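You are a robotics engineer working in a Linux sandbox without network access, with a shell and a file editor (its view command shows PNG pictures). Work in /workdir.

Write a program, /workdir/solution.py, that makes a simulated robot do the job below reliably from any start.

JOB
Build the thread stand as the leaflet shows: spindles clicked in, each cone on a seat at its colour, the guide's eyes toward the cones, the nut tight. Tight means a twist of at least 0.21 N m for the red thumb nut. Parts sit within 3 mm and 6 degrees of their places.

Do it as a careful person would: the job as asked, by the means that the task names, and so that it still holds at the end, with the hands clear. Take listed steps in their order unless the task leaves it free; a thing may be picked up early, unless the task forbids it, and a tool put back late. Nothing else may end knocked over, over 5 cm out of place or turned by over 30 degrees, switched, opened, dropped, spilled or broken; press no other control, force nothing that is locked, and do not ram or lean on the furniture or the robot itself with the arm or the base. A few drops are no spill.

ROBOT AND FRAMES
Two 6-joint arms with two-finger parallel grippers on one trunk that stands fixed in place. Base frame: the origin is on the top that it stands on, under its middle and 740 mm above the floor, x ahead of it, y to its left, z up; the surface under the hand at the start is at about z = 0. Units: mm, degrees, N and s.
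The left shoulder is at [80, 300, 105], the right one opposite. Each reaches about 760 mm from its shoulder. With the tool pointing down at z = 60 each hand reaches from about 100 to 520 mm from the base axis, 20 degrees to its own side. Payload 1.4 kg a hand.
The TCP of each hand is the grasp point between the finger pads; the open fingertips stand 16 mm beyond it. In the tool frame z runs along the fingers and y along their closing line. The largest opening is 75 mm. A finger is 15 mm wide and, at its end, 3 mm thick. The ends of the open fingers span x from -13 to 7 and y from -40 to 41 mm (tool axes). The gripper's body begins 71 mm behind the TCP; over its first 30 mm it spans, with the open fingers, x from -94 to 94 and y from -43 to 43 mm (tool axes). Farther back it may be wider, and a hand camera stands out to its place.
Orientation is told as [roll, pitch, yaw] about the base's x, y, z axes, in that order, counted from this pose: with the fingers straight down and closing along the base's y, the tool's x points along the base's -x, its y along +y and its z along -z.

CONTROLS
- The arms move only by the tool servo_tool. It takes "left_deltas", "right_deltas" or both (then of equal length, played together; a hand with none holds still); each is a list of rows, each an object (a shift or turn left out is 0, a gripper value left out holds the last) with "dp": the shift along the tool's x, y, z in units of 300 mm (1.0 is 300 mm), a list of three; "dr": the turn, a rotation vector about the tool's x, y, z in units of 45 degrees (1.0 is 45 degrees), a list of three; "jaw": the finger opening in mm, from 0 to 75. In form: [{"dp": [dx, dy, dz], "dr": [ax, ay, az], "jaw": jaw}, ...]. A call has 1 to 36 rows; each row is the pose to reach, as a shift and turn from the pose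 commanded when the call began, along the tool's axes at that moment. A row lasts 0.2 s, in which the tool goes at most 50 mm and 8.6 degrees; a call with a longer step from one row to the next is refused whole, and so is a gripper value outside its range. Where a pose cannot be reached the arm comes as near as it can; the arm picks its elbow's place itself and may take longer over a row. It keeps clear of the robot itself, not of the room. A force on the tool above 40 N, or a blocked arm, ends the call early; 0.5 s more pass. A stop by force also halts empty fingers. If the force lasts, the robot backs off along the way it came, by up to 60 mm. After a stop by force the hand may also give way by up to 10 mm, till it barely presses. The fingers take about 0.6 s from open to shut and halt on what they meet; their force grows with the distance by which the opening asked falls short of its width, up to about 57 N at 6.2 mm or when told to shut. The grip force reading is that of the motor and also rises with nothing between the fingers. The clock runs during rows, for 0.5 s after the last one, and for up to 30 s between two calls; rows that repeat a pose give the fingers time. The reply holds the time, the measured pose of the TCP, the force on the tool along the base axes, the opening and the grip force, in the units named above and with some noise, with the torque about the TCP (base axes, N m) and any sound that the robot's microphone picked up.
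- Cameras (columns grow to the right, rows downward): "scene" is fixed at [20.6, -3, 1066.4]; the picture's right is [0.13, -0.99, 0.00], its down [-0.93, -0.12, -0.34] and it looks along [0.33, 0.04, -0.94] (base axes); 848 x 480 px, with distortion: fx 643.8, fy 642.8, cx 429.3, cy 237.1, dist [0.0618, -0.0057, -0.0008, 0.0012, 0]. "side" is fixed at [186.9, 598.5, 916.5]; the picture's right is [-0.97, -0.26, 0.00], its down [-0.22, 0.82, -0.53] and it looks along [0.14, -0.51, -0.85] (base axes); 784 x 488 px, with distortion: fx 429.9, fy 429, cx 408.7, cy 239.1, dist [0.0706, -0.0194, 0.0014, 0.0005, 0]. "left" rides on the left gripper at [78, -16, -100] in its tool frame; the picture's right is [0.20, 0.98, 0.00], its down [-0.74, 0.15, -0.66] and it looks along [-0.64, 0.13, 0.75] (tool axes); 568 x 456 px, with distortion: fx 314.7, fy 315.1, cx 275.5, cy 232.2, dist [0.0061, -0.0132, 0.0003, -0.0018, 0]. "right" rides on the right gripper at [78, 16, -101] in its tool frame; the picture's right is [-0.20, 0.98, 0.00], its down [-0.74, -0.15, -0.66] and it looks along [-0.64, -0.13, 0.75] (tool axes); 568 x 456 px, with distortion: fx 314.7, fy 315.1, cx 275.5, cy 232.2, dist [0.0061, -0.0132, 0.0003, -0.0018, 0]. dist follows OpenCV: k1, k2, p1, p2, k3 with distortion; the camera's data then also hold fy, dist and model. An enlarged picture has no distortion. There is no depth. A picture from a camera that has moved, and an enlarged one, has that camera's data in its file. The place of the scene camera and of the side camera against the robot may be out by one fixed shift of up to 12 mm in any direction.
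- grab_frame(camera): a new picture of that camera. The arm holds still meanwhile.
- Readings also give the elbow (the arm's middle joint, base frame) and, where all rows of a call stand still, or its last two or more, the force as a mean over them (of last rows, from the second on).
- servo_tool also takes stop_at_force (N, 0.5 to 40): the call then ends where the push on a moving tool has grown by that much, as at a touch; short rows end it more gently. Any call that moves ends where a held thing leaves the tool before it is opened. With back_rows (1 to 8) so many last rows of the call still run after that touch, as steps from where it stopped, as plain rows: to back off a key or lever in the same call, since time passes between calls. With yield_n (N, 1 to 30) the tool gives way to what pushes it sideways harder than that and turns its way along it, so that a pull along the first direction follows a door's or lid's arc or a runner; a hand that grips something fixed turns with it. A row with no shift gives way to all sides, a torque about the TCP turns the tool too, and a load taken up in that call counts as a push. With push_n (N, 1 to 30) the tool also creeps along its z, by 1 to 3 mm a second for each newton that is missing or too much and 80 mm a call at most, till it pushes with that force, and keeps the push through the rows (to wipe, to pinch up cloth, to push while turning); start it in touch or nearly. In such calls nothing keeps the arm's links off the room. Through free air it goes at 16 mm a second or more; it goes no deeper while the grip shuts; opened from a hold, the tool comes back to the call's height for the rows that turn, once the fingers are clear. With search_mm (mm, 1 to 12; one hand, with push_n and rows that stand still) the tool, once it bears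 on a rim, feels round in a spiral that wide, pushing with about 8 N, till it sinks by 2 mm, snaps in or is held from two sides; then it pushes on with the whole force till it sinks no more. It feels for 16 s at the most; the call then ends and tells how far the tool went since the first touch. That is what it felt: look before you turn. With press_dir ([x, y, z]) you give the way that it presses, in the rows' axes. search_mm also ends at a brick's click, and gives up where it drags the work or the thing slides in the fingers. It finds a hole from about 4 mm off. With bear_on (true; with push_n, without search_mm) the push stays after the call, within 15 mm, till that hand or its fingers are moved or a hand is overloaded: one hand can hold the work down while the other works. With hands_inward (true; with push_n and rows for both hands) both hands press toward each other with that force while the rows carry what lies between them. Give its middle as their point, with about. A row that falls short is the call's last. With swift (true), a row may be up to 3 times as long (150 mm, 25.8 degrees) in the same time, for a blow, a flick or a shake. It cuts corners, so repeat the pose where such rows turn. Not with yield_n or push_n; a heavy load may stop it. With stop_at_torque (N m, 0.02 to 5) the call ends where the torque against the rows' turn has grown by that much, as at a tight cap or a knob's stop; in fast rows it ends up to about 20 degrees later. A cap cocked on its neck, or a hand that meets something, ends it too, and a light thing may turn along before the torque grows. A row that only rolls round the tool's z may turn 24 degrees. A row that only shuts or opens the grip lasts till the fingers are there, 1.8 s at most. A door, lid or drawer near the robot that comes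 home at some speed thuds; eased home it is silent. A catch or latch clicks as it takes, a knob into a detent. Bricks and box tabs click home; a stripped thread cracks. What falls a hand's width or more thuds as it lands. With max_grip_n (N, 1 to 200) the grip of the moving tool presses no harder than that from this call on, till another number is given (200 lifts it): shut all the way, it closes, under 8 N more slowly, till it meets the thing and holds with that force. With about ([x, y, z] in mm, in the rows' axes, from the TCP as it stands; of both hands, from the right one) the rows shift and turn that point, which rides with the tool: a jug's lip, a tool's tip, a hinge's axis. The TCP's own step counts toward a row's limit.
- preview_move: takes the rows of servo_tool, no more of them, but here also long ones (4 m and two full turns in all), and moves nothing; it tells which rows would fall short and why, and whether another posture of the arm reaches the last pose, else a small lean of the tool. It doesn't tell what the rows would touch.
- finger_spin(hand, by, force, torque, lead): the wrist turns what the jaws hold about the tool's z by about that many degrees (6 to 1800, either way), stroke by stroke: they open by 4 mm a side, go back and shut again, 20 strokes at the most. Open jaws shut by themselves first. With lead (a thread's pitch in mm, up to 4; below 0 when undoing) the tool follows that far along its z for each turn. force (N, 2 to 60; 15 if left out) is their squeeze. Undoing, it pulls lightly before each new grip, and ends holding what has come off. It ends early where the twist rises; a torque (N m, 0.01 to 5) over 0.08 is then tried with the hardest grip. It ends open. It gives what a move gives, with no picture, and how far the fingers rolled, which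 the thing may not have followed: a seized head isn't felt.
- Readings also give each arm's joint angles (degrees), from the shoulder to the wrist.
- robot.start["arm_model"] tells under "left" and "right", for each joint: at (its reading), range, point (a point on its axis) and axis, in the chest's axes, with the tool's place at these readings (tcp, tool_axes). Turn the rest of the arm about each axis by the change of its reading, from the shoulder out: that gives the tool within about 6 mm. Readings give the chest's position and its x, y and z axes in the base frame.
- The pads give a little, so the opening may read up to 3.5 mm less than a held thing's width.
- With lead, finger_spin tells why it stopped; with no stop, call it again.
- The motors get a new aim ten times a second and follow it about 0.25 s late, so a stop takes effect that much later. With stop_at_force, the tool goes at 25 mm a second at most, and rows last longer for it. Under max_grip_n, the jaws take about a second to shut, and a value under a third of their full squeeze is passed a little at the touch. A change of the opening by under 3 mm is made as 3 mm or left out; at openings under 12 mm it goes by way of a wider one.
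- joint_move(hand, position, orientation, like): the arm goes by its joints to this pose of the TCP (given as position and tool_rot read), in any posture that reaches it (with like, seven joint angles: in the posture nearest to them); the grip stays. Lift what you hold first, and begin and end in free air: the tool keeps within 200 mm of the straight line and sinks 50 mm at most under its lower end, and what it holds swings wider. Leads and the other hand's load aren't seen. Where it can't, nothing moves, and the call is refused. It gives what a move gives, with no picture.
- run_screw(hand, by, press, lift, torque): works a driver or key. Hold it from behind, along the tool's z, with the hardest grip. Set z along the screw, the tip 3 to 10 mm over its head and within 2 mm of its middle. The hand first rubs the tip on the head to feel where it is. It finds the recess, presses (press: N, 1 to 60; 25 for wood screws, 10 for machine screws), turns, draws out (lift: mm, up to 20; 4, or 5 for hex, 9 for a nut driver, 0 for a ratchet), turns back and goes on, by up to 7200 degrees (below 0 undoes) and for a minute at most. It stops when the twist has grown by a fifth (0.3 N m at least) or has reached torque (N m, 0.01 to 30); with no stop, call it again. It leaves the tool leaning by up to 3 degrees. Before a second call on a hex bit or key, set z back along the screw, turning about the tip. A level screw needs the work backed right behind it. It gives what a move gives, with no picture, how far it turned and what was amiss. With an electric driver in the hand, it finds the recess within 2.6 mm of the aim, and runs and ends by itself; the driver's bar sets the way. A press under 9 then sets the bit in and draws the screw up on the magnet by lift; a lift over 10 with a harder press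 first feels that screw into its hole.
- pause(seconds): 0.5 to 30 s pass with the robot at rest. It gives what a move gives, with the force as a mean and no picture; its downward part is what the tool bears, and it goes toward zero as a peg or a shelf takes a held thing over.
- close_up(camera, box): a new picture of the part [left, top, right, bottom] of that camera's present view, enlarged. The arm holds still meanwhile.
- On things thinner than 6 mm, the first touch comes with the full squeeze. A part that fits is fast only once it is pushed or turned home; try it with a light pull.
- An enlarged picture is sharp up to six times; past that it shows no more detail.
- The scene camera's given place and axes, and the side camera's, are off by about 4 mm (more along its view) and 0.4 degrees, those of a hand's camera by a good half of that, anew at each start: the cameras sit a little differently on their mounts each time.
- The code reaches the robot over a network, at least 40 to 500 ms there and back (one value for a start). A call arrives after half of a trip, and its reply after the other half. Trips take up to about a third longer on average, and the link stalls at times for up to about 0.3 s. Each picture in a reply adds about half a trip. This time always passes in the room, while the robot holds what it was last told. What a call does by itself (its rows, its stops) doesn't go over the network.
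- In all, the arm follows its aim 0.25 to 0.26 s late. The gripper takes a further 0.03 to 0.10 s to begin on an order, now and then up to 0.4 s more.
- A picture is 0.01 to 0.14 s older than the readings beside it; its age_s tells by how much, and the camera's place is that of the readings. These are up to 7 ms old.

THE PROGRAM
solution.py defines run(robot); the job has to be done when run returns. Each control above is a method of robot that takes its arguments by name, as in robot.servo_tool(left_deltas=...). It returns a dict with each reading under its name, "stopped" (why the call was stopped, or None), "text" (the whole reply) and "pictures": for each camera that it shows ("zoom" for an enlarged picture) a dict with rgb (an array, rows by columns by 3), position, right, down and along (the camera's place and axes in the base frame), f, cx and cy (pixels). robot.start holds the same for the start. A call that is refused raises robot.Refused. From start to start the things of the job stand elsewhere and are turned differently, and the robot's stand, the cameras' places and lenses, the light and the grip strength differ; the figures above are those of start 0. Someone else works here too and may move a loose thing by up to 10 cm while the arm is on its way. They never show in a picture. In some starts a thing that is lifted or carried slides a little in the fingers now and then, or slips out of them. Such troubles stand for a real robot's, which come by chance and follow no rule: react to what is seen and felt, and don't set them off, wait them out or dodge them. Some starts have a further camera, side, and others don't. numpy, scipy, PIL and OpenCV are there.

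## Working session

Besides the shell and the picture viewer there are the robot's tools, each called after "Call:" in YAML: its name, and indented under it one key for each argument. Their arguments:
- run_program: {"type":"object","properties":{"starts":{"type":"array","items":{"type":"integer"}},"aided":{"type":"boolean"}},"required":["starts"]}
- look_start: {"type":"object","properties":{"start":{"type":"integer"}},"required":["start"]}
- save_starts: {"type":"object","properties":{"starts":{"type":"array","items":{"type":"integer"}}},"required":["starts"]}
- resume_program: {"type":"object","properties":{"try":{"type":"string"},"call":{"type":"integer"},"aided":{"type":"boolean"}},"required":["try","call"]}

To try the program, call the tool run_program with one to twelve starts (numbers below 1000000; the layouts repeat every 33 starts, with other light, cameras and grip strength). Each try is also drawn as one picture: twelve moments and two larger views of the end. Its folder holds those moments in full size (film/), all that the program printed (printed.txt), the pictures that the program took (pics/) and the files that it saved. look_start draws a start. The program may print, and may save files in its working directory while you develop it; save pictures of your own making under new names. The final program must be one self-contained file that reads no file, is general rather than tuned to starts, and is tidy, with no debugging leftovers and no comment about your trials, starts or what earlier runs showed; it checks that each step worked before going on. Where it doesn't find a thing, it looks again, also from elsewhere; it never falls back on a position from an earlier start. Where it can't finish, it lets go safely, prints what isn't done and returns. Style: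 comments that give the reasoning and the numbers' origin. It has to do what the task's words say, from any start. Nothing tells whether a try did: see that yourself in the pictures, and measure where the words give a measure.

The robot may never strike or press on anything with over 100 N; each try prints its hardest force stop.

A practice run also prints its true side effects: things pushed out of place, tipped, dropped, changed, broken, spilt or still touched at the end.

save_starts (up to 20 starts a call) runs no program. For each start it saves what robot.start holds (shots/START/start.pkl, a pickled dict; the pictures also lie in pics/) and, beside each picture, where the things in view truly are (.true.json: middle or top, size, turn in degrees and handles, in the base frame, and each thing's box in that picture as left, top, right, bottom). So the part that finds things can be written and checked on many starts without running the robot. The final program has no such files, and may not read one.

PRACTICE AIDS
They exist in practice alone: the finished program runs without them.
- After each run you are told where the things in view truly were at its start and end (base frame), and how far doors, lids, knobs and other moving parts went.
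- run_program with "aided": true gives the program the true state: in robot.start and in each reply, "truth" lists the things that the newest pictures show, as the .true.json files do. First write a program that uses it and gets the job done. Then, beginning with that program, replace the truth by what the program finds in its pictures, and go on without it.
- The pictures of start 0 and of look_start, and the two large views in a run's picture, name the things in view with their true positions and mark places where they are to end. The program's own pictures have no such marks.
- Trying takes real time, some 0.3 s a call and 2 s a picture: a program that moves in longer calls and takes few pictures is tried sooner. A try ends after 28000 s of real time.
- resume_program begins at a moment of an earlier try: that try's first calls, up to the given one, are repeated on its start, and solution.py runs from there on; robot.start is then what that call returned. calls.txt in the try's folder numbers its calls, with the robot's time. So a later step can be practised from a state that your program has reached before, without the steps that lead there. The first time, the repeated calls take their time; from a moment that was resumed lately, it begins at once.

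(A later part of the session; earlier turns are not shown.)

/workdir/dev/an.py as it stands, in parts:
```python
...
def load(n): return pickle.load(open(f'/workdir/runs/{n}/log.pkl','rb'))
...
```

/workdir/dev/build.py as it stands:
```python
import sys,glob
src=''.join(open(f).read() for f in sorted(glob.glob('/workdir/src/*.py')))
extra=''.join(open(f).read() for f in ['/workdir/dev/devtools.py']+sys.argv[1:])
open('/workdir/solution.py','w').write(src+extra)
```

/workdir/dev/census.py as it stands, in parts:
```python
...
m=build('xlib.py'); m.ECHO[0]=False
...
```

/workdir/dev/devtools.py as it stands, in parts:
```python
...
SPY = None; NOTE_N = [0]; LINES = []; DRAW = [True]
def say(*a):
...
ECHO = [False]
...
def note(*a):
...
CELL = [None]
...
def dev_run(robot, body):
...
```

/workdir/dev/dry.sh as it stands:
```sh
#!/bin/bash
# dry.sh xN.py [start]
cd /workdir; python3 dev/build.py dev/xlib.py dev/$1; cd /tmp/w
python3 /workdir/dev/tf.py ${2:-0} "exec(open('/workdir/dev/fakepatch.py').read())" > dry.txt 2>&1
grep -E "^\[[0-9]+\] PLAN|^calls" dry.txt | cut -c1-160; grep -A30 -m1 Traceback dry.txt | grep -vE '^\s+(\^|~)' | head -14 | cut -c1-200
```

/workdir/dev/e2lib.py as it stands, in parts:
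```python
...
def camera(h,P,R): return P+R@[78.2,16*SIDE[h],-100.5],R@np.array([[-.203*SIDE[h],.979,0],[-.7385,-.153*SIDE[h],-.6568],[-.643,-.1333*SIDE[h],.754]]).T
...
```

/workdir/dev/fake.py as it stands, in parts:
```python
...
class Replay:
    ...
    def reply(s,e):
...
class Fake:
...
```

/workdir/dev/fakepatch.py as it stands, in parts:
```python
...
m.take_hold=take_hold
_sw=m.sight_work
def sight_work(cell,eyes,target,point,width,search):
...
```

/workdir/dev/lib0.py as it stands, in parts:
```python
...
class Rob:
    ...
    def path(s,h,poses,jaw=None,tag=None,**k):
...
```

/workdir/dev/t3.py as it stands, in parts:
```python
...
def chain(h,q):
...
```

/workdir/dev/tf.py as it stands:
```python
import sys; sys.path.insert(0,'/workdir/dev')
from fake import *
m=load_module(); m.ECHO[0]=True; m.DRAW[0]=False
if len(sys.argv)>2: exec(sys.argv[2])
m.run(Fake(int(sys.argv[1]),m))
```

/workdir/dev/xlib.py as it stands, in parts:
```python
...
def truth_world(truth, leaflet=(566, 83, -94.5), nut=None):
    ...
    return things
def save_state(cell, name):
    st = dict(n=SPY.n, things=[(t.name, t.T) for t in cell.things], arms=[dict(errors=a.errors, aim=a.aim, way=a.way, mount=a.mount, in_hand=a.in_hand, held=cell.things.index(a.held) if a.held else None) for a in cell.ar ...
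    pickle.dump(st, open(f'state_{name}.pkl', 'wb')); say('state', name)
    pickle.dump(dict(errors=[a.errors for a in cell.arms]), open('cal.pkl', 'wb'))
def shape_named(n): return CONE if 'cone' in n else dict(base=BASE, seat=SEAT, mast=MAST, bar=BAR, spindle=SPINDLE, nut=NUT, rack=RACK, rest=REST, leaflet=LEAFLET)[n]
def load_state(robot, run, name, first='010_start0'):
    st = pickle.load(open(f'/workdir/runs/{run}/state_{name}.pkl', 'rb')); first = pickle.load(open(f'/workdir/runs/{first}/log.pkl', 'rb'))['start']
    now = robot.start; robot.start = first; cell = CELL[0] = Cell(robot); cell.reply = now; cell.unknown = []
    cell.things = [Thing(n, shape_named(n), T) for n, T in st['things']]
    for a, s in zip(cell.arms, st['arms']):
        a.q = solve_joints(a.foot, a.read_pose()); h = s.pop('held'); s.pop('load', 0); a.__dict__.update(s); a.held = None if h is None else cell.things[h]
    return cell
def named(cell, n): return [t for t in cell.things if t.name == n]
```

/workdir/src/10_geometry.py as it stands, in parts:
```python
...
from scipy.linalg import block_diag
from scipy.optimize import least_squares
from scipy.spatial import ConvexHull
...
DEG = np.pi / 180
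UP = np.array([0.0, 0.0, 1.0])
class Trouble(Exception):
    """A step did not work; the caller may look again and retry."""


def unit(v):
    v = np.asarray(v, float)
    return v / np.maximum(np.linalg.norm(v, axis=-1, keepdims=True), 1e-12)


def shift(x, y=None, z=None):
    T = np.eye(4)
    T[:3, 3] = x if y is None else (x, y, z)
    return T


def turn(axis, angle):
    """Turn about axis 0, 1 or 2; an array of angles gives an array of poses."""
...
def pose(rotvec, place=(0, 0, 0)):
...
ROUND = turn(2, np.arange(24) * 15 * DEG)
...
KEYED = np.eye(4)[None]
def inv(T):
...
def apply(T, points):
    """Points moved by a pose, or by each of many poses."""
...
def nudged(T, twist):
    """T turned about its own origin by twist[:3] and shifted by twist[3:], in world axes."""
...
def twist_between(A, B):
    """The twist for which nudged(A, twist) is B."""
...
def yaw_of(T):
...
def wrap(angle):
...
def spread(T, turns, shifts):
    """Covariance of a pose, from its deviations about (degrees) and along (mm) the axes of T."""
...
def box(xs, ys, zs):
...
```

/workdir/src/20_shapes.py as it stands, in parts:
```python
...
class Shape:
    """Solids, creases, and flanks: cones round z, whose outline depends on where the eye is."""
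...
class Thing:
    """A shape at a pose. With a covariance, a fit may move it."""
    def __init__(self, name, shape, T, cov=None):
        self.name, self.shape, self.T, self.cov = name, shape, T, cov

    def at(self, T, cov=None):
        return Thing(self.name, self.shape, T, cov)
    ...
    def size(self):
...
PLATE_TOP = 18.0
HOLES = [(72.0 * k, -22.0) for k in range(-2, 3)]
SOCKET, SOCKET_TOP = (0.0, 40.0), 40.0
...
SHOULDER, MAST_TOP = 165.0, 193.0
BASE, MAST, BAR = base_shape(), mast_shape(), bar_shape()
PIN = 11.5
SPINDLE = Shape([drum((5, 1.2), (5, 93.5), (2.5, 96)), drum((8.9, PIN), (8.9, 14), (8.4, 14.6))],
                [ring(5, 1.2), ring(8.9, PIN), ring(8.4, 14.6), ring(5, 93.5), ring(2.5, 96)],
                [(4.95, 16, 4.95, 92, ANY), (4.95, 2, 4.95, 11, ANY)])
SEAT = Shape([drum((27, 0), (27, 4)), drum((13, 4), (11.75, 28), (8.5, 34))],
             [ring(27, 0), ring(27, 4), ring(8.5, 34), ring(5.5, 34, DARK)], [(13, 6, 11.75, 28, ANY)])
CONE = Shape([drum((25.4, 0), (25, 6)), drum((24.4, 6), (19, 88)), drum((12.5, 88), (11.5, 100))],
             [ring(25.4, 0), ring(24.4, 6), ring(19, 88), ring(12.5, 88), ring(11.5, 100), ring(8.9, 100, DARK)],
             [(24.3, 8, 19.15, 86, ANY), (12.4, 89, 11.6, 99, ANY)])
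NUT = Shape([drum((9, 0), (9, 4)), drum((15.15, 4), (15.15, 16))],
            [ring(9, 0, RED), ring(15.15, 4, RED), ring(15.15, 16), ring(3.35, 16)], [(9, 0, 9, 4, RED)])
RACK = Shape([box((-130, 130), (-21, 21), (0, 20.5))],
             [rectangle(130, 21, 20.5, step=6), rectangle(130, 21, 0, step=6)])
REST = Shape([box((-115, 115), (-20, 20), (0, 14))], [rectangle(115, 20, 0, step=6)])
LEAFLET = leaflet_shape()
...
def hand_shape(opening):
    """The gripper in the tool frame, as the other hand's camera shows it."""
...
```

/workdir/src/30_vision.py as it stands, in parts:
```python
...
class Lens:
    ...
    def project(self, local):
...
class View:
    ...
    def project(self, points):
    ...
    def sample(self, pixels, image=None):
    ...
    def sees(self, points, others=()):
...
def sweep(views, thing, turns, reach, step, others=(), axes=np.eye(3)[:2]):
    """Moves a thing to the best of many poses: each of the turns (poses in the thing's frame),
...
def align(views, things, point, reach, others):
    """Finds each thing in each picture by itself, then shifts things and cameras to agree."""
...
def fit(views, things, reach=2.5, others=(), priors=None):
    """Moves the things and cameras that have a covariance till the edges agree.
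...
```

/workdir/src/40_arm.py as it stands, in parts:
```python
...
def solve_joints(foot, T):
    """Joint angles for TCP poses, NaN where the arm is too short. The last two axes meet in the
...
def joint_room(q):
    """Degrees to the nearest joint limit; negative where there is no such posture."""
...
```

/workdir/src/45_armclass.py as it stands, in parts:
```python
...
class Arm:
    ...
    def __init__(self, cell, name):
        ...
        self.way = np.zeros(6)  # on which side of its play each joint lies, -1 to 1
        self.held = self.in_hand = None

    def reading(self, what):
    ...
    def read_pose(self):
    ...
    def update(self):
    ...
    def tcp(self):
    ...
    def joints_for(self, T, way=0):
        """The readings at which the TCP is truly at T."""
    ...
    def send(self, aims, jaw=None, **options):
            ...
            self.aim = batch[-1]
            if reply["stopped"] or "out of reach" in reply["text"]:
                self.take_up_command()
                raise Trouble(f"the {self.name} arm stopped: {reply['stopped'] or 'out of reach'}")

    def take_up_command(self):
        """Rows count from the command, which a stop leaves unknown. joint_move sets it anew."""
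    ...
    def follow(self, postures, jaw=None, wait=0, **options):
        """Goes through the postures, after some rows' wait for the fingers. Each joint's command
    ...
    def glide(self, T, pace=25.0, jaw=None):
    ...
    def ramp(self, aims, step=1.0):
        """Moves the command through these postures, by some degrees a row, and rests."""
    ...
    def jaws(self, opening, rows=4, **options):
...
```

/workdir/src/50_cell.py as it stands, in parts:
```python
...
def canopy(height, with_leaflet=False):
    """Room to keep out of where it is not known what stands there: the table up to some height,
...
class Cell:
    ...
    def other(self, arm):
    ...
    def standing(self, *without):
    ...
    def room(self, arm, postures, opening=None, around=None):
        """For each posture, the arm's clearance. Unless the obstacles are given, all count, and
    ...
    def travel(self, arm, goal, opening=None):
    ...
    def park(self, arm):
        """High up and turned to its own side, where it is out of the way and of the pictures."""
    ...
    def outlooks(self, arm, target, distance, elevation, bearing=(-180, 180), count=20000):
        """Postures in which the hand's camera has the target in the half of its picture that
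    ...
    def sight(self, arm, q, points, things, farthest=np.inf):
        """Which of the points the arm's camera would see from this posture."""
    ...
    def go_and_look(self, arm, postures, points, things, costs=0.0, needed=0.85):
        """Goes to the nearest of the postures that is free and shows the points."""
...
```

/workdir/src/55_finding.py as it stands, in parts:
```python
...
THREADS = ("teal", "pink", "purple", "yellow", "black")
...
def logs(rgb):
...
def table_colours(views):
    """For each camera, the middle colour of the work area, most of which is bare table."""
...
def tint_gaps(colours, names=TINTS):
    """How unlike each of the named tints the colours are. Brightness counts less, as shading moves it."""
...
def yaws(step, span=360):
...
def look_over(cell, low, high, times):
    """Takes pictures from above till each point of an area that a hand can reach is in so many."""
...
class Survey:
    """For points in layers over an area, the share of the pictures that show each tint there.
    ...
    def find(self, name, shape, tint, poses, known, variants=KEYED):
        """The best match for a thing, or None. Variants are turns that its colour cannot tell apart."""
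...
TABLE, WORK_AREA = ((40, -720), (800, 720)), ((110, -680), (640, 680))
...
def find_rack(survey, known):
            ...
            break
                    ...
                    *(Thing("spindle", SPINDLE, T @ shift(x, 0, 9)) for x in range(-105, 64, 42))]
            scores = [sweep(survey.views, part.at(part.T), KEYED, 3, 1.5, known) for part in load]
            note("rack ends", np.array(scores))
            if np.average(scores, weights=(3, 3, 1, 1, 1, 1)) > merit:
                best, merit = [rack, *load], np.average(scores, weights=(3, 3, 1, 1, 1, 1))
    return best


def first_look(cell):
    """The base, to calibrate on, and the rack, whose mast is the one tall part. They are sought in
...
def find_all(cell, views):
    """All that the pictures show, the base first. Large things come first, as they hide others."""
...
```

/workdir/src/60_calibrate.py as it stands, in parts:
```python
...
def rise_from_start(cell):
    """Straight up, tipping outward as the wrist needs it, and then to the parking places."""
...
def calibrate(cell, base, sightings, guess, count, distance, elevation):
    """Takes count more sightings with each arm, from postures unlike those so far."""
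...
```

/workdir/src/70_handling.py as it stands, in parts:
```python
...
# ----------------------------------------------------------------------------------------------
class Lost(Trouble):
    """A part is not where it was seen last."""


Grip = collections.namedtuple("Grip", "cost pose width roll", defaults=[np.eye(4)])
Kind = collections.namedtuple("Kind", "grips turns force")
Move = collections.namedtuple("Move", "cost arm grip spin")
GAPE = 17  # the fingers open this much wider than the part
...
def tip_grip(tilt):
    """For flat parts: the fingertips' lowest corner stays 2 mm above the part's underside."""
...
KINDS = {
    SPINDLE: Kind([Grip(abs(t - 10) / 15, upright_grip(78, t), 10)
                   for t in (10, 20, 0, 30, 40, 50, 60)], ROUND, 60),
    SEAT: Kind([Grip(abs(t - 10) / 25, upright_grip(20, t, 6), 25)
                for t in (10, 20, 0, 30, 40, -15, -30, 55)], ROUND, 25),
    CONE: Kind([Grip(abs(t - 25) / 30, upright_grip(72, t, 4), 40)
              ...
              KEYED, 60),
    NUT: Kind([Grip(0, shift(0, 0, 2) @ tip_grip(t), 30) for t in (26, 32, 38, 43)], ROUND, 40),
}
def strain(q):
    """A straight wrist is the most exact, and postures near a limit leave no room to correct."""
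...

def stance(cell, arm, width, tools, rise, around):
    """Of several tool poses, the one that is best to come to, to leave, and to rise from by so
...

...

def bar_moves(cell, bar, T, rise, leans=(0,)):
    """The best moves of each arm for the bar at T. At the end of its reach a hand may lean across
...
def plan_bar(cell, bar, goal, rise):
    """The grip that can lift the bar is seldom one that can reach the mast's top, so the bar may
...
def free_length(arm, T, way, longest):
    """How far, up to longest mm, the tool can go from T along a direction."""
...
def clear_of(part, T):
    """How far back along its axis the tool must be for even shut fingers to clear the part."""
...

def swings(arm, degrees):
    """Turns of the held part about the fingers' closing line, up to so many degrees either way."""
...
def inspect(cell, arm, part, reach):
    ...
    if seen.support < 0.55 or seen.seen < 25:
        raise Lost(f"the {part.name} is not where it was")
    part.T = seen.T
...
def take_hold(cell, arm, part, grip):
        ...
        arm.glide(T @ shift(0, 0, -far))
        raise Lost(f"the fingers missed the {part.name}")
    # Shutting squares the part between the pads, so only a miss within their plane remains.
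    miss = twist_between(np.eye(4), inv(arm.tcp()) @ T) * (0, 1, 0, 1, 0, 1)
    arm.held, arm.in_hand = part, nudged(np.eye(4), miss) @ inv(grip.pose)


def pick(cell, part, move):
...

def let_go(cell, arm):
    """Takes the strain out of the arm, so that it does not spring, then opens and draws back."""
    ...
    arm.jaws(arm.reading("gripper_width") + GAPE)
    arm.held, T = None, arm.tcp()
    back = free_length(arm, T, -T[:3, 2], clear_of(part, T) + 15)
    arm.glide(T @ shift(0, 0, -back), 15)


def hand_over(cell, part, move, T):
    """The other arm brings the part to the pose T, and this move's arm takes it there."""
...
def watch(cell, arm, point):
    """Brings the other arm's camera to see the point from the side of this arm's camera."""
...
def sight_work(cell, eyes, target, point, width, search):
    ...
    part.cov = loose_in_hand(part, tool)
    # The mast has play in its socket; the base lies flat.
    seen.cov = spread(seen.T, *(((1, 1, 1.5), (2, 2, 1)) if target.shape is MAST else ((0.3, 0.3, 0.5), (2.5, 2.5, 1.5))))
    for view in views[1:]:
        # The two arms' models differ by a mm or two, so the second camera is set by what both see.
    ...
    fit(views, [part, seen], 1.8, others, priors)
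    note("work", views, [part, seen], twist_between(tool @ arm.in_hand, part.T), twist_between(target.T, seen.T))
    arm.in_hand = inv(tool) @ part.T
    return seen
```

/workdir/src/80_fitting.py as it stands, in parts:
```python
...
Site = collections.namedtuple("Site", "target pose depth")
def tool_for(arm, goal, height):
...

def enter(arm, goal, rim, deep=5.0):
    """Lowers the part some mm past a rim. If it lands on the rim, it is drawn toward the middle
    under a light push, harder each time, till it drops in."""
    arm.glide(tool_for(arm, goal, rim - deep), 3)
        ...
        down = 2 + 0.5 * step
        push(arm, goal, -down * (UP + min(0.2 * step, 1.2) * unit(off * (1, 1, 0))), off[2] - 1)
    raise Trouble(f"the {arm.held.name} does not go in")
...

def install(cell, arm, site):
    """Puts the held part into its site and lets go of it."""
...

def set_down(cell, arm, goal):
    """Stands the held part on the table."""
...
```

```bash
cd /workdir; python3 - <<'E'
p='/workdir/src/55_finding.py'; s=open(p).read()
s=s.replace('''            scores = [sweep(survey.views, part.at(part.T), KEYED, 3, 1.5, known) for part in load]
            note("rack ends", np.array(scores))
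            if np.average(scores, weights=(3, 3, 1, 1, 1, 1)) > merit:
                best, merit = [rack, *load], np.average(scores, weights=(3, 3, 1, 1, 1, 1))
''','''            # The mast shows by what rises above the spindles.
            low = Thing("spindles", Shape([box((90, 120), (-15, 15), (0, 110))]), T)
            score = np.average([sweep(survey.views, part.at(part.T), KEYED, 3, 1.5, known + [low] * (part is load[0]))
                                for part in load], weights=(3, 1, 1, 1, 1, 1))
            note("rack end", float(score))
            if score > merit:
                best, merit = [rack, *load], score
''')
s+='''

def read_marks(cell, views):
    """The thread colour that belongs at each hole, from the marks on the base's front edge."""
    base, gaps = cell.things[0], []
    for x, _ in HOLES:
        points = apply(base.T, [(x + along, -55.5, PLATE_TOP) for along in (-8, 0, 8)])
        colours = [logs(view.sample(view.project(points)[None])[0]) - cell.tables[view.camera.name]
                   for view in views if view.sees(points, cell.things[1:]).all()]
        if not colours:
            return None
        gaps.append(tint_gaps(np.median(np.vstack(colours), 0), THREADS))
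    note("marks", np.array(gaps).round(2).tolist())
    return [THREADS[k] for k in linear_sum_assignment(gaps)[1]]
'''
open(p,'w').write(s)
p='/workdir/src/10_geometry.py'; s=open(p).read()
s=s.replace("import least_squares","import least_squares, linear_sum_assignment")
s=s.replace('''    """A step did not work; the caller may look again and retry."""
''','''    """A step did not work; the caller may look again and retry."""


class Stopped(Trouble):
    """A move ended early."""


class Lost(Trouble):
    """A thing is not where it was seen last, or it has left the fingers."""

    def __init__(self, thing, what):
        super().__init__(f"the {thing.name} {what}")
        self.thing = thing
''')
open(p,'w').write(s)
p='/workdir/src/20_shapes.py'; s=open(p).read()
s=s.replace('''        self.name, self.shape, self.T, self.cov = name, shape, T, cov
''','''        self.name, self.shape, self.T, self.cov = name, shape, T, cov
        self.site = None  # where it sits in the stand, once it is fitted
''')
open(p,'w').write(s)
p='/workdir/src/45_armclass.py'; s=open(p).read()
s=s.replace('''            if reply["stopped"] or "out of reach" in reply["text"]:
                self.take_up_command()
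                raise Trouble(f"the {self.name} arm stopped: {reply['stopped'] or 'out of reach'}")
''','''            stopped = reply["stopped"] or "out of reach" * ("out of reach" in reply["text"])
            if stopped:
                self.take_up_command()
            # A part that has only swung round between the pads still keeps them apart.
            if self.held and jaw is None and self.reading("gripper_width") < self.hold - 4:
                part, self.held = self.held, None
                raise Lost(part, "has slipped out of the fingers")
            if stopped:
                raise Stopped(f"the {self.name} arm stopped: {stopped}")
''')
s=s.replace("        self.held = self.in_hand = None\n","        self.held = self.in_hand = self.hold = None  # the part, its pose in the tool's frame, the opening\n")
open(p,'w').write(s)

p='/workdir/src/70_handling.py'; s=open(p).read()
s=s.replace('''class Lost(Trouble):
    """A part is not where it was seen last."""


''','')
s=s.replace('raise Lost(f"the {part.name} is not where it was")','raise Lost(part, "is not where it was")').replace('raise Lost(f"the fingers missed the {part.name}")','raise Lost(part, "was missed by the fingers")')
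s=s.replace("    arm.held, arm.in_hand = part, nudged(np.eye(4), miss) @ inv(grip.pose)\n","    arm.held, arm.in_hand, arm.hold = part, nudged(np.eye(4), miss) @ inv(grip.pose), arm.reading(\"gripper_width\")\n")
s=s.replace('''    NUT: Kind([Grip(0, shift(0, 0, 2) @ tip_grip(t), 30) for t in (26, 32, 38, 43)], ROUND, 40),''','''    NUT: Kind([Grip(0, shift(0, 0, 2) @ tip_grip(t), 30) for t in (26, 32, 38, 43, 10, -15)], ROUND, 40),''')
old=s[s.index('def stance('):s.index('def bar_moves(')]
new='''def approaches(arm, tools, rise):
    """For each tool pose five postures: coming up to it, at it, and rising from it by some mm."""
    return arm.joints_for(np.stack([tools @ shift(0, 0, -40), tools @ shift(0, 0, -20), tools,
                                    shift(UP * rise / 2) @ tools, shift(UP * rise) @ tools], 1))


def stance(cell, arm, width, tools, rise, around):
    """Of several tool poses, the one that is best to come to, to leave, and to rise from by so
    many mm: its cost and its index."""
    q = approaches(arm, tools, rise)
    lowest = apply(tools, hand_shape(width + GAPE).corners)[..., 2].min(1)
    costs, best = np.where(lowest > 0.5, strain(q), np.inf), (np.inf, None)
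    for k in np.argsort(costs):
        if costs[k] >= best[0]:
            break
        gap = min(cell.room(arm, q[k, :3], width + GAPE, around).min(),
                  cell.room(arm, q[k, 3:], width, around).min())
        cost = costs[k] + (max(15 - gap, 0) / 6) ** 2
        if gap > 2.5 and cost < best[0]:
            best = (cost, k)
    return best


def stroke_span(cell, arm, grip, goal, around):
    """The widest span of headings (degrees, low to high) through which a grip can turn the nut."""
    headings = np.arange(0, 360, 5)
    q = arm.joints_for(np.stack([goal @ shift(0, 0, h) @ turn(2, headings * DEG) @ grip.pose for h in (1, 9)], 1))
    free = joint_room(q).min(1) > 4
    if free.any():
        free[free] = cell.room(arm, q[free, 0], grip.width + 14, around) > 2.5
    # Two rounds, as a span may pass zero.
    runs = [list(run) for is_free, run in itertools.groupby(range(2 * len(free)), lambda k: free[k % len(free)])
            if is_free]
    widest = max(runs, key=len, default=[0])
    return 5 * widest[0], 5 * widest[-1]


def stances(cell, part, T, rise, around, choices=None):
    """For each arm and grip that can have the part at T: the cost, and how the grip is turned
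    about the part's axis. Choices are pairs of an arm and a grip's number."""
    kind, found = KINDS[part.shape], {}
    for arm, n in itertools.product(cell.arms, range(len(kind.grips))) if choices is None else choices:
        grip, turns, cost = kind.grips[n], kind.turns, 0
        if part.shape is NUT and T[2, 3] > SHOULDER:
            # On the stud the nut also needs room for long strokes. It goes on in their middle.
            low, high = stroke_span(cell, arm, grip, T, around)
            turns, cost = turn(2, [(low + high) / 2 * DEG]), 300 / (high - low) - 3 if high - low >= 30 else np.inf
        if cost < np.inf:
            more, k = stance(cell, arm, grip.width, T @ turns @ grip.pose, rise, around)
            if more < np.inf:
                found[arm, n] = (cost + more + grip.cost / 2, turns[k])
    return found


def best_move(part, starts, ends):
    """The cheapest move from stances at a start to stances at an end. A round or square part may
    arrive spun about its own axis."""
    moves = [Move(np.inf, None, None, None)]
    for (arm, n), (cost, spin) in ends.items():
        if (arm, n) in starts:
            grip, (more, first) = KINDS[part.shape].grips[n], starts[arm, n]
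            moves.append(Move(cost + more, arm, grip._replace(pose=first @ grip.pose), spin @ inv(first)))
    return min(moves, key=lambda move: move.cost)


def plan(cell, part, goal, rise, around=None):
    """The best arm and grip to take the part to a goal pose that is entered from rise mm above."""
    around = cell.standing(part) if around is None else around
    starts = stances(cell, part, part.T, 30, around)
    return best_move(part, starts, stances(cell, part, goal, rise, around, starts))


def free_spots(cell, part, around):
    """Places on the table with room round them, those within easy reach first."""
    spots = np.array([(x, y, 10.0) for x in range(150, 520, 30) for y in range(-540, 541, 30)])
    gaps = np.min([thing.shape.gap(apply(inv(thing.T), spots))
                   for thing in [*around, *cell.fixtures[1:], *(arm.body()[-1] for arm in cell.arms)]], 0)
    reaches = np.array([np.linalg.norm(spots - arm.foot[:3, 3], axis=1) for arm in cell.arms])
    costs = (np.abs(reaches - 330).min(0) + np.abs(reaches - 330).mean(0)) / 100 - np.minimum(gaps, 120) / 40
    chosen = []
    for k in np.argsort(costs):
        if gaps[k] > part.size() / 2 + 15 and all(np.linalg.norm(spots[k] - spot) > 55 for spot in chosen):
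            chosen.append(spots[k])
    return [spot * (1, 1, 0) for spot in chosen]


def plan_relay(cell, part, goal, rise, later=None):
    """A move to a spot on the table from which the part can go on to its goal, once things stand
    as they will later. Returns the cost of both moves, the first move and the part's pose there."""
    around = cell.standing(part)
    later = around if later is None else later
    starts, ends = stances(cell, part, part.T, 30, around), stances(cell, part, goal, rise, later)
    best = (np.inf, None, None)
    for tried, spot in enumerate(free_spots(cell, part, around + later)[:40] if starts and ends else ()):
        T = shift(spot)
        onward = best_move(part, stances(cell, part, T, 30, later, ends), ends)
        if onward.cost < best[0]:
            move = best_move(part, starts, stances(cell, part, T, 30, around, starts))
            if move.cost + onward.cost < best[0]:
                best = (move.cost + onward.cost, move, T)
        if tried >= 8 and best[0] < np.inf:
            break
    return best


'''
s=s.replace(old,new)
s=s.replace('''    note("work", views, [part, seen], twist_between(tool @ arm.in_hand, part.T), twist_between(target.T, seen.T))
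''','''    note("work", views, [part, seen], twist_between(tool @ arm.in_hand, part.T), twist_between(target.T, seen.T))
    if seen.support < 0.55:
        raise Lost(target, "is not where it was")
    if part.support < 0.55:
        raise Trouble(f"the {part.name} does not show clearly in the fingers")
''')
s=s.replace('''    # The mast has play in its socket; the base lies flat.
    seen.cov = spread(seen.T, *(((1, 1, 1.5), (2, 2, 1)) if target.shape is MAST else ((0.3, 0.3, 0.5), (2.5, 2.5, 1.5))))
''','''    seen.cov = firm(seen)
''')
s=s.replace('''def swings(''','''def firm(target):
    """How far off a target may appear. The mast has play in its socket; the base lies flat."""
    return spread(target.T, *(((1, 1, 1.5), (2, 2, 1)) if target.shape is MAST else ((0.3, 0.3, 0.5), (2.5, 2.5, 1.5))))


def swings(''')
open(p,'w').write(s)

p='/workdir/src/80_fitting.py'; s=open(p).read()
s=s.replace('''def enter(arm, goal, rim, deep=5.0):
    """Lowers the part some mm past a rim. If it lands on the rim, it is drawn toward the middle
    under a light push, harder each time, till it drops in."""''','''def enter(arm, goal, rim, deep=5.0, wiggle=0.0):
    """Lowers the part some mm past a rim. If it lands on the rim, it is drawn toward the middle
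    under a light push, harder each time and turning some degrees to and fro, till it drops in."""''')
s=s.replace("        push(arm, goal, -down * (UP + min(0.2 * step, 1.2) * unit(off * (1, 1, 0))), off[2] - 1)","        push(arm, goal @ turn(2, wiggle * DEG * (-1) ** step),\n             -down * (UP + min(0.2 * step, 1.2) * unit(off * (1, 1, 0))), off[2] - 1)")
old=s[s.index('def install('):s.index('def set_down(')]
new='''def measure(cell, arm, part, site, highest):
    """How a part that has been let go sits in its site, by this arm's camera: its twist from
    there, and the site's pose as this arm has it. It may sit up to highest mm too high."""
    target = site.target.at(site.target.T)
    others = cell.standing(part, site.target)
    goal = target.T @ site.pose
    view = cell.view(arm, apply(goal, UP * min(part.shape.high[2] / 2, 40)), 260 if target.shape is BASE else 110)
    target.cov, seen = firm(target), part.at(goal)
    align([view], [target], goal[:3, 3], 5, [*others, seen])
    fit([view], [target], 2, [*others, seen])
    goal = target.T @ site.pose
    seen.T = shift(UP * (highest / 2 - 1)) @ goal
    turns = turn(2, np.arange(-10, 11) * DEG) if part.shape is BAR else KEYED
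    sweep([view], seen, turns, highest / 2 + 1, 0.5, [*others, target], [UP])
    # What it sits in or on keeps it from straying sideways.
    seen.cov = spread(seen.T, (1.5, 1.5, 3 if part.shape in (MAST, BAR) else 0.01), (0.4, 0.4, 3))
    fit([view], [seen], 2, [*others, target])
    note("measure", [view], [seen, target], twist_between(goal, seen.T))
    if target.support < 0.5:
        raise Lost(site.target, "is not where it was")
    if seen.support < 0.5:
        raise Lost(part, "is not in its place")
    return twist_between(goal, seen.T), goal


def install(cell, arm, site):
    """Puts the held part into its site, lets go of it and checks that it sits there."""
    part, goal = arm.held, site.target.T @ site.pose
    cell.travel(arm, arm.joints_for(tool_for(arm, goal, site.depth + (8 if part.shape is NUT else 15))))
    # Cones and seats have 3 mm to spare over a spindle's point; the rest need a second camera.
    close = part.shape not in (SEAT, CONE)
    eyes = [arm] + (watch(cell, arm, goal[:3, 3] + UP * site.depth) if close else [])
    goal = line_up(cell, eyes, site, (150, 90) if close else (260,), 0.5 if close else 1.0)
    if part.shape is NUT:
        start_nut(arm, goal, site.depth)
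        part.T, part.site = site.target.T @ site.pose, site
        return
    enter(arm, goal, site.depth, 5 if close else 10, 1.5 * close)
    if part.shape is BAR:
        arm.glide(tool_for(arm, goal, 14), 5)
        enter(arm, goal, 11, 5, 2)
    if part.shape is SPINDLE:
        click_home(arm, goal)
    else:
        lower(arm, goal)
    let_go(cell, arm)
    part.T = site.target.T @ site.pose
    miss, _ = measure(cell, arm, part, site, site.depth)
    part.T = shift(miss[5] * UP) @ part.T
    if miss[5] > 2:
        raise Trouble(f"the {part.name} sits {miss[5]:.0f} mm too high")
    part.site = site


'''
s=s.replace(old,new)
open(p,'w').write(s)
E
cat > src/85_nut.py <<'E'


# ----------------------------------------------------------------------------------------------
# The nut. No wrist can point straight down at that height, so the tilted hand swings round the
# stud, stroke by stroke. The thread is right-handed, with a pitch of 1 mm.
# ----------------------------------------------------------------------------------------------
TIGHT = 0.21 + 0.14  # N m: the job's twist, and a margin for what the joints' friction hides


def start_nut(arm, goal, depth):
    """The nut slides 9 mm down the stud before the thread takes it."""
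    enter(arm, goal, depth, 9, 10)
    for angle in (10, -10):
        push(arm, goal @ turn(2, angle * DEG), -4 * UP, 6)
    note("nut on", offset(arm, goal))
    arm.ramp([arm.q])
    arm.jaws(44)
    arm.held = None


class Strokes:
    """An arm's strokes round the stud. Headings are in degrees and fall as the nut goes down."""

    def __init__(self, cell, arm, nut):
        self.cell, self.arm, self.nut = cell, arm, nut
        self.goal = nut.T
        spans = [(stroke_span(cell, arm, grip, self.goal, cell.standing(nut)), grip) for grip in KINDS[NUT].grips]
        (self.low, self.high), self.grip = max(spans, key=lambda entry: entry[0][1] - entry[0][0])
        # An octagon's flats come back every 45 degrees, and longer strokes save little.
        spare = max(self.high - self.low - 90, 0) / 2
        self.low, self.high = self.low + spare, self.high - spare
        self.height = 7.0
        note("strokes", arm.name, self.low, self.high, arm.joints_for(self.tool(self.high)) / DEG)

    def tool(self, heading):
        return self.goal @ shift(0, 0, self.height + 1) @ turn(2, np.multiply(heading, DEG)) @ self.grip.pose

    def heading(self):
        middle = (self.low + self.high) / 2
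        return middle + yaw_of(inv(self.tool(middle) @ inv(self.grip.pose)) @ self.arm.tcp() @ inv(self.grip.pose)) / DEG

    def swing(self, heading, jaw, step=8.0, wait=1, **options):
        """Returns the twist (N m) with which the hand then turns the nut down."""
        start = self.heading()
        headings = np.linspace(start, heading, int(abs(heading - start) / step) + 2)[1:]
        self.arm.follow(self.arm.joints_for(self.tool(headings)), jaw, wait, **options)
        lever = self.goal[:3, 3] + 10 * UP - self.arm.tcp()[:3, 3]
        twist = self.arm.reading("wrist_torque") - np.cross(lever, self.arm.reading("contact_force")) / 1000
        note("swing", self.heading(), jaw, float(twist[2]), self.arm.reading("wrist_torque"), self.arm.reading("contact_force"),
             self.arm.reading("gripper_width"), twist_between(self.tool(self.heading()), self.arm.tcp()))
        return twist[2]

    def look(self):
        """With the fingers open: measures the nut's height, and the stud's place."""
        self.swing((self.low + self.high) / 2, 44)
        miss, self.goal = measure(self.cell, self.arm, self.nut, self.nut.site, 16)
        self.height = max(miss[5], 0)

    def run_down(self):
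        """Quick strokes till the nut is nearly down or the twist rises. Returns the free twist."""
        twists = []
        for _ in range(12):
            self.look()
            if self.height < 0.6:
                break
            for _ in range(int(np.clip((self.height - 0.5) * 360 / (self.high - self.low), 1, 10))):
                self.swing(self.high, 44)
                try:
                    twists.append(self.swing(self.low, 0, max_grip_n=40, stop_at_torque=0.3))
                except Stopped:
                    break
                self.height = max(self.height - (self.high - self.low) / 400, 0)
        else:
            raise Trouble("the nut does not run down the stud")
        return np.median(twists) if twists else 0.1

    def tighten(self, free):
        """Turns on by 8 degrees at a time, till the twist is high enough."""
        for _ in range(int(500 / (self.high - self.low)) + 1):
            self.swing(self.high, 44)
            self.arm.jaws(0, 6, max_grip_n=60)
            for heading in np.arange(self.high - 8, self.low - 1, -8):
                if self.swing(heading, 0, 3, 0) - free >= TIGHT:
                    return
        raise Trouble("the nut does not get tight")

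    def square_up(self, bar):
        """Tightening drags the mast and the bar round by their play, 4 degrees each. They are
        turned back with a grip that is too light to undo the nut."""
        for _ in range(4):
            self.arm.ramp([self.arm.q])
            self.arm.jaws(44)
            askew = self.bar_yaw(bar)
            if abs(askew + 1.5) < 1.5:
                break
            self.arm.jaws(0, 8, max_grip_n=10)
            self.swing(self.heading() - askew - 1, 0, 1.5, 0)
        if abs(askew) > 5:
            raise Trouble("the bar stands askew")

    def bar_yaw(self, bar):
        """The bar's turn against the base, in degrees, by the other arm's camera."""
        cell, watcher, base = self.cell, self.cell.other(self.arm), self.cell.things[0]
        seen = bar.at(bar.site.target.T @ bar.site.pose)
        points = apply(seen.T, [(x, 0, 13) for x in (-150, -100, -50, 50, 100, 150)])
        if cell.sight(watcher, watcher.q, points, []).mean() < 0.6 or watcher.tcp()[2, 3] < 240:
            cell.go_and_look(watcher, cell.outlooks(watcher, seen.middle(), (200, 480), (35, 88)), points, [])
        views, others = [cell.view(watcher), cell.view(self.arm)], cell.standing(bar)
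        sweep(views[:1], seen, turn(2, np.arange(-12, 12.1, 0.5) * DEG), 4, 1, others)
        seen.cov = spread(seen.T, (1, 1, 3), (2, 2, 1.5))
        fit(views[:1], [seen], 2.5, others)
        note("bar yaw", views, [seen], float(wrap(yaw_of(seen.T) - yaw_of(base.T)) / DEG))
        if seen.support < 0.5:
            raise Trouble("the bar does not show clearly")
        bar.T = bar.site.target.T @ bar.site.pose @ turn(2, wrap(yaw_of(seen.T) - yaw_of(base.T)))
        return wrap(yaw_of(seen.T) - yaw_of(base.T)) / DEG


def screw_down(cell, arm, nut, bar):
    strokes = Strokes(cell, arm, nut)
    strokes.tighten(strokes.run_down())
    strokes.square_up(bar)
    strokes.look()
    if strokes.height > 1.5:
        raise Trouble("the nut is stuck above the bar")
    draw_back(arm, nut)
E
cat > src/90_job.py <<'E'


# ----------------------------------------------------------------------------------------------
# The job, in the leaflet's order.
# ----------------------------------------------------------------------------------------------
KIT = {BASE: 1, SPINDLE: 5, SEAT: 5, CONE: 5, MAST: 1, BAR: 1, NUT: 1, LEAFLET: 1}


def get_ready(cell):
    """Calibrates the arms and finds all things. Returns the colours of the five places."""
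    rise_from_start(cell)
    base, rack = first_look(cell)
    guess, sightings = base.T, {arm: [] for arm in cell.arms}
    cell.things = [base]
    # Till the survey, the hands keep above the cones, and higher still while they may be 3 cm off.
    mast_room = Thing("rack", Shape([box((-170, 170), (-55, 55), (0, 205))]), rack.T)
    cell.unknown = [canopy(125, True), mast_room]
    calibrate(cell, base, sightings, guess, 4, (240, 450), (30, 88))
    cell.unknown = [canopy(105, True), mast_room]
    calibrate(cell, base, sightings, guess, 5, (180, 330), (25, 88))
    views = []
    for _ in range(3):
        views += look_over(cell, *WORK_AREA, 2)
        things = find_all(cell, views)
        missing = collections.Counter(KIT) - collections.Counter(thing.shape for thing in things)
        note("found", len(views), things)
        if not missing:
            cell.things, cell.unknown = things, []
            colours = read_marks(cell, views)
            if colours:
                return colours
    raise Trouble("some parts are not to be seen")


def of_shape(cell, shape):
    return [thing for thing in cell.things if thing.shape is shape]


def leaflet_steps(cell, colours):
    """Each step is a list of places, each with the parts that may go there. The heights follow
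    from the parts' sizes: holes and socket end 6.5 mm above the table, a seat rests on a
    spindle's collar, and the 12 mm bar on the mast's shoulder."""
    base, (mast,) = cell.things[0], of_shape(cell, MAST)
    spindle_top = 6.5 + SPINDLE.high[2]
    cones = {thing.name: thing for thing in of_shape(cell, CONE)}
    return {
        "spindles": [(Site(base, shift(*hole, 6.5), PIN), of_shape(cell, SPINDLE)) for hole in HOLES],
        "seats": [(Site(base, shift(*hole, 21), spindle_top - 21), of_shape(cell, SEAT)) for hole in HOLES],
        "cones": [(Site(base, shift(*hole, 25), spindle_top - 25), [cones[f"{colour} cone"]])
                  for hole, colour in zip(HOLES, colours)],
        "mast": [(Site(base, shift(*SOCKET, 6.5), SOCKET_TOP - 6.5), [mast])],
        "bar": [(Site(mast, shift(0, 0, SHOULDER), MAST_TOP - SHOULDER), of_shape(cell, BAR))],
        "nut": [(Site(mast, shift(0, 0, SHOULDER + 12), MAST_TOP - SHOULDER - 12), of_shape(cell, NUT))],
    }


def rise_for(part, site):
    return site.depth + (10 if part.shape is NUT else 18)


def relay(cell, part, move, T):
    cell.park(cell.other(move.arm))
    pick(cell, part, move)
    set_down(cell, move.arm, T @ move.spin)


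def stage_nut(cell, steps):
    """A nut that the finished stand would put out of reach is moved while it can be."""
    finished, poses = [], {cell.things[0]: cell.things[0].T}
    for site, parts in itertools.chain(*list(steps.values())[2:]):
        poses[parts[0]] = poses[site.target] @ site.pose
        finished.append(parts[0].at(poses[parts[0]]))
    *finished, goal = finished
    later = finished + [thing for thing in cell.things if thing.shape not in KINDS]
    (site, (nut,)), = steps["nut"]
    cost = plan(cell, nut, goal.T, rise_for(nut, site), later).cost
    if cost > 9:
        better, move, T = plan_relay(cell, nut, goal.T, rise_for(nut, site), later)
        note("PLAN stage nut", cost, better, T if T is None else T[:2, 3])
        if better < cost + 2:
            relay(cell, nut, move, T)


def fetch(cell, part, site):
    """Takes a part up in a grip that suits its site. Returns the arm, and the site as turned."""
    goal, rise = site.target.T @ site.pose, rise_for(part, site)
    if part.shape is BAR:
        cost, moves, meetings = plan_bar(cell, part, goal, rise)
    else:
        moves, meetings = [plan(cell, part, goal, rise)], []
        if moves[0].cost > 9:
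            cost, move, T = plan_relay(cell, part, goal, rise)
            note("PLAN relay", part.name, moves[0].cost, cost, T if T is None else T[:2, 3])
            if cost < moves[0].cost:
                relay(cell, part, move, T)
                moves = [plan(cell, part, goal, rise)]
        cost = moves[0].cost
    if cost == np.inf:
        raise Trouble(f"no grip takes the {part.name} to its place")
    note("PLAN", part.name, cost, [(move.arm.name, move.grip.width, round(np.arccos(-move.grip.pose[2, 2]) / DEG)) for move in moves])
    cell.park(cell.other(moves[0].arm))
    pick(cell, part, moves[0])
    for move, T in zip(moves[1:], meetings):
        hand_over(cell, part, move, T)
    return moves[-1].arm, site._replace(pose=site.pose @ moves[-1].spin)


def next_choice(cell, places):
    """The part and the place to do next. The places farthest from the robot come first, so that
    the hand need not reach over finished work, and what is hard to take waits till it has room."""
    options = [(np.linalg.norm((site.target.T @ site.pose)[:2, 3]), k, part)
               for k, (site, parts) in enumerate(places) for part in parts if not part.site]
    best = (np.inf, options[0][1:])
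    for _, k, part in sorted(options, key=lambda option: -option[0])[:10] if options[1:] else ():
        site = places[k][0]
        cost = plan(cell, part, site.target.T @ site.pose, rise_for(part, site)).cost
        if cost < best[0]:
            best = (cost, (k, part))
        if cost < 3.5:
            break
    return best[1]


def fit_part(cell, part, site):
    arm, turned = fetch(cell, part, site)
    install(cell, arm, turned)
    return arm


def build(cell, steps, undone):
    for name, places in steps.items():
        if name in undone:
            if name not in ("bar", "nut"):
                stage_nut(cell, steps)
            places = [(site, parts) for site, parts in places
                      if not any(part.site and np.allclose(part.site.pose[:3, 3], site.pose[:3, 3]) for part in parts)]
            while places:
                k, part = next_choice(cell, places)
                arm = fit_part(cell, part, places.pop(k)[0])
                checkpoint(cell, part.name)
            if name == "nut":
                screw_down(cell, arm, *of_shape(cell, NUT), *of_shape(cell, BAR))
            undone.remove(name)
E
python3 - <<'E'
p='/workdir/src/70_handling.py'; s=open(p).read()
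s=s.replace('''    arm.held, T = None, arm.tcp()
    back = free_length(arm, T, -T[:3, 2], clear_of(part, T) + 15)
    arm.glide(T @ shift(0, 0, -back), 15)
''','''    arm.held = None
    draw_back(arm, part)
''')
s=s.replace('''def let_go(''','''def draw_back(arm, part):
    T = arm.tcp()
    arm.glide(T @ shift(0, 0, -free_length(arm, T, -T[:3, 2], clear_of(part, T) + 15)), 15)


def let_go(''')
open(p,'w').write(s)
p='/workdir/dev/xlib.py'; s=open(p).read()
s=s[:s.index('def save_state')]+'''def save_state(cell, name):
    idx = lambda t: None if t is None else cell.things.index(t)
    st = dict(n=SPY.n, tables=cell.tables, colours=getattr(cell, 'colours', None), things=[(t.name, t.T, t.site and (idx(t.site.target), t.site.pose, t.site.depth)) for t in cell.things],
              arms=[dict(errors=a.errors, aim=a.aim, way=a.way, mount=a.mount, in_hand=a.in_hand, hold=a.hold, held=idx(a.held)) for a in cell.arms])
    pickle.dump(st, open(f'state_{SPY.n}.pkl', 'wb')); say('STATE', name, f'clock {SPY.clock:.0f}')
def checkpoint(cell, name): save_state(cell, name)
def shape_named(n): return CONE if 'cone' in n else dict(base=BASE, seat=SEAT, mast=MAST, bar=BAR, spindle=SPINDLE, nut=NUT, rack=RACK, rest=REST, leaflet=LEAFLET)[n]
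def load_state(robot, run, n, first=None):
    st = pickle.load(open(f'/workdir/runs/{run}/state_{n}.pkl', 'rb')); first = pickle.load(open(f'/workdir/runs/{first or run}/log.pkl', 'rb'))['start']
    now = robot.start; robot.start = first; cell = CELL[0] = Cell(robot); cell.reply = now; cell.unknown = []; robot.n = n
    cell.things = [Thing(n, shape_named(n), T) for n, T, _ in st['things']]; cell.tables = st['tables']; cell.colours = st['colours']
    for t, (_, _, s) in zip(cell.things, st['things']): t.site = s and Site(cell.things[s[0]], *s[1:])
    for a, s in zip(cell.arms, st['arms']):
        a.q = solve_joints(a.foot, a.read_pose()); h = s.pop('held'); a.__dict__.update(s); a.held = None if h is None else cell.things[h]
    return cell
def named(cell, n): return [t for t in cell.things if t.name == n]
'''
open(p,'w').write(s)
p='/workdir/dev/fakepatch.py'; s=open(p).read()
s=s[:s.index('_sw=m.sight_work')]+'''m.sight_work=lambda cell,eyes,target,*a: target
_c=m.click_home
def click_home(arm,goal):
    arm.cell.robot.r.state['text']='heard: snap'; _c(arm,goal); arm.cell.robot.r.state['text']=''
m.click_home=click_home
m.measure=lambda cell,arm,part,site,h:(np.zeros(6),site.target.T@site.pose)
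m.Strokes.bar_yaw=lambda s,bar:-1
m.Strokes.tighten=lambda s,free:None
m.save_state=lambda *a:None
def get_ready(cell):
    import glob
    n=int(sys.argv[1]); m.rise_from_start(cell); cell.unknown=[]
    extra=pickle.load(open('/workdir/dev/extra.pkl','rb')).get(n%33,{})
    cell.things=m.truth_world(cell.robot.start['truth'],**extra); return list(m.THREADS[:2])+['yellow','purple','black']
m.get_ready=get_ready
'''
open(p,'w').write(s)
E
cat > dev/x11.py <<'E'
def body(robot):
    cell = CELL[0] = Cell(robot); DRAW[0] = False
    cell.colours = get_ready(cell); DRAW[0] = type(robot.r).__name__ != "Fake"; save_state(cell, 'ready')
    steps = leaflet_steps(cell, cell.colours); undone = list(steps)
    try: build(cell, steps, undone)
    finally: print('undone', undone, 'fitted', sum(bool(t.site) for t in cell.things))
    for arm in cell.arms: cell.park(arm)
def run(robot): dev_run(robot, body)
E
cat dev/census.py | head -30
```

```text
import sys; sys.path.insert(0,'/workdir/dev')
from off import *
import time
m=build('xlib.py'); m.ECHO[0]=False
for n in map(int,sys.argv[1:]):
    F=Fake(n,m); c=m.Cell(F); c.unknown=[]; c.things=[t for t in m.truth_world(F.start['truth']) if t.name!='leaflet']; base=c.things[0]; t0=time.time()
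    out=[f'{n:2d} base {base.T[:2,3].round()} {m.yaw_of(base.T)/m.DEG:4.0f}']
    def best(parts,goal,rise):
        b=min(((m.plan(c,p,goal,rise),i) for i,p in enumerate(parts)),key=lambda x:x[0].cost); mv,i=b
        return mv,parts[i]
    for name,z,rise in(('spindle',6.5,35),('seat',18,105)):
        left=m.named(c,name); s=name[:2]+':'
        for h in sorted(m.HOLES,key=lambda h:-m.apply(base.T,(*h,0))[1]):
            if not left: s+=' ??'; continue
            left.sort(key=lambda t:-t.T[1,3])
            goal=base.T@m.shift(*h,z); mv,p=best(left[:1],goal,rise); s+=f' {mv.arm.name[0] if mv.arm else "-"}{mv.cost:.1f}'; p.T=goal; left.remove(p)
        out.append(s)
    s='cone:'
    for h,col in zip(m.HOLES,('teal','pink','yellow','purple','black')):
        p=m.named(c,col+' cone')
        if not p: s+=' ??'; continue
        goal=base.T@m.shift(*h,22); mv,p=best(p,goal,100); s+=f' {mv.arm.name[0] if mv.arm else "-"}{mv.cost:.1f}'; p.T=goal
    out.append(s)
    mv,p=best(m.named(c,'mast'),base.T@m.shift(*m.SOCKET,18),45); out.append(f'mast {mv.arm.name[0] if mv.arm else "-"}{mv.cost:.1f}')
    print(' | '.join(out),f'{time.time()-t0:.0f}s',flush=True)
```

```bash
cd /workdir; cat > /tmp/w/b.py <<'E'
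import sys; sys.path.insert(0,'/workdir/dev')
from off import *
m=build('xlib.py'); m.ECHO[0]=False; X={}
for n in range(33):
    if n==5: continue
    F=Fake(n,m); c=m.Cell(F); T=m.truth_world(F.start['truth']); V=[c.view(k) for k in c.fixed]; tb=m.table_colours(V); e={}
    for v in V:
        S=m.Survey([v],tb,*m.TABLE); b=S.find('base',m.BASE,'white',m.yaws(4,180),[],m.END_FOR_END)
        if not b: continue
        D=T[0].T@m.inv(b.T); K=[b]
        l=S.find('leaflet',m.LEAFLET,'white',m.turn(2,np.arange(-130,-49,4)*m.DEG),K)
        if l: K.append(l); L=D@l.T; e.setdefault('leaflet',(L[0,3],L[1,3],m.yaw_of(L)/m.DEG))
        u=S.find('nut',m.NUT,'red',m.KEYED,K)
        if u: e.setdefault('nut',(*(D@u.T)[:2,3],0))
        if len(e)==2: break
    X[n]=e; print(n,{k:np.round(x).tolist() for k,x in e.items()},end='; ')
pickle.dump(X,open('/workdir/dev/extra.pkl','wb'))
E
python3 /tmp/w/b.py; echo; time dev/dry.sh x11.py 0
```

```text
0 {'leaflet': [566.0, 81.0, -95.0], 'nut': [458.0, -42.0, 0.0]}; 1 {'leaflet': [636.0, -210.0, -66.0], 'nut': [449.0, 42.0, 0.0]}; 2 {'leaflet': [608.0, -137.0, -91.0], 'nut': [509.0, -218.0, 0.0]}; 3 {'leaflet': [598.0, -102.0, -84.0], 'nut': [510.0, -235.0, 0.0]}; 4 {'leaflet': [603.0, -68.0, -87.0], 'nut': [510.0, -217.0, 0.0]}; 6 {'leaflet': [559.0, -120.0, -94.0], 'nut': [476.0, -250.0, 0.0]}; 7 {'leaflet': [591.0, -220.0, -94.0], 'nut': [494.0, -256.0, 0.0]}; 8 {'leaflet': [613.0, -210.0, -91.0], 'nut': [544.0, -286.0, 0.0]}; 9 {'leaflet': [616.0, -310.0, -89.0], 'nut': [479.0, -346.0, 0.0]}; 10 {'leaflet': [611.0, 158.0, -89.0], 'nut': [458.0, -39.0, 0.0]}; 11 {'leaflet': [608.0, -250.0, -89.0], 'nut': [505.0, -287.0, 0.0]}; 12 {'leaflet': [562.0, -267.0, -89.0], 'nut': [503.0, -437.0, 0.0]}; 13 {'leaflet': [610.0, -79.0, -89.0],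 'nut': [542.0, -123.0, 0.0]}; 14 {'leaflet': [612.0, -235.0, -90.0], 'nut': [504.0, -260.0, 0.0]}; 15 {'leaflet': [607.0, -50.0, -95.0], 'nut': [480.0, -169.0, 0.0]}; 16 {'leaflet': [603.0, -40.0, -95.0], 'nut': [490.0, -155.0, 0.0]}; 17 {'leaflet': [612.0, -201.0, -90.0], 'nut': [554.0, -290.0, 0.0]}; 18 {'leaflet': [590.0, -31.0, -85.0], 'nut': [511.0, -131.0, 0.0]}; 19 {'leaflet': [613.0, -91.0, -92.0], 'nut': [536.0, -180.0, 0.0]}; 20 {'leaflet': [580.0, -69.0, -92.0], 'nut': [586.0, -327.0, 0.0]}; 21 {'leaflet': [562.0, -51.0, -90.0], 'nut': [427.0, -215.0, 0.0]}; 22 {'leaflet': [606.0, -172.0, -94.0], 'nut': [517.0, -318.0, 0.0]}; 23 {'leaflet': [577.0, 125.0, -82.0], 'nut': [483.0, -183.0, 0.0]}; 24 {'leaflet': [616.0, -169.0, -90.0], 'nut': [486.0, -292.0, 0.0]}; 25 {'leaflet': [616.0, -1.0, -91.0], 'nut': [473.0, -136.0, 0.0]}; 26 {'leaflet': [616.0, -13.0, -92.0], 'nut': [569.0, -104.0, 0.0]}; 27 {'nut': [456.0, 27.0, 0.0]}; 28 {'leaflet': [610.0, -133.0, -87.0], 'nut': [549.0, -248.0, 0.0]}; 29 {'leaflet': [571.0, 73.0, -90.0], 'nut': [502.0, 146.0, 0.0]}; 30 {'leaflet': [578.0, 49.0, -91.0], 'nut': [537.0, 16.0, 0.0]}; 31 {'leaflet': [612.0, -116.0, -93.0], 'nut': [564.0, -248.0, 0.0]}; 32 {'leaflet': [587.0, 94.0, -91.0], 'nut': [376.0, -54.0, 0.0]}; 
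[6] PLAN stage nut inf 2.13 [ 300. -540.]
[24] PLAN spindle 0.66 [('right', 10, 10)]
[49] PLAN spindle 1.60 [('right', 10, 30)]
[81] PLAN spindle 0.52 [('right', 10, 10)]
[112] PLAN spindle 0.88 [('right', 10, 20)]
[142] PLAN spindle 5.11 [('right', 10, 60)]
[172] PLAN seat 1.92 [('right', 25, 10)]
[199] PLAN seat 2.56 [('left', 25, 30)]
[227] PLAN seat 1.80 [('right', 25, 10)]
[253] PLAN seat 2.49 [('right', 25, 20)]
[274] PLAN seat 2.18 [('right', 25, 20)]
[299] PLAN black cone 0.98 [('left', 40, 35)]
[322] PLAN teal cone 0.00 [('left', 40, 25)]
[344] PLAN purple cone 0.01 [('left', 40, 25)]
[365] PLAN pink cone 0.09 [('left', 40, 25)]
[385] PLAN yellow cone 0.03 [('left', 40, 25)]
[405] PLAN mast 1.00 [('right', 14, 30)]
[438] PLAN bar 12.45 [('left', 20, 10), ('right', 12, 90), ('left', 20, 41)]
[504] PLAN nut 2.04 [('right', 30, 43)]
calls 543 clock 943 real 48 cpu 53
real	0m48.600s
user	0m51.304s
sys	0m2.331s
```

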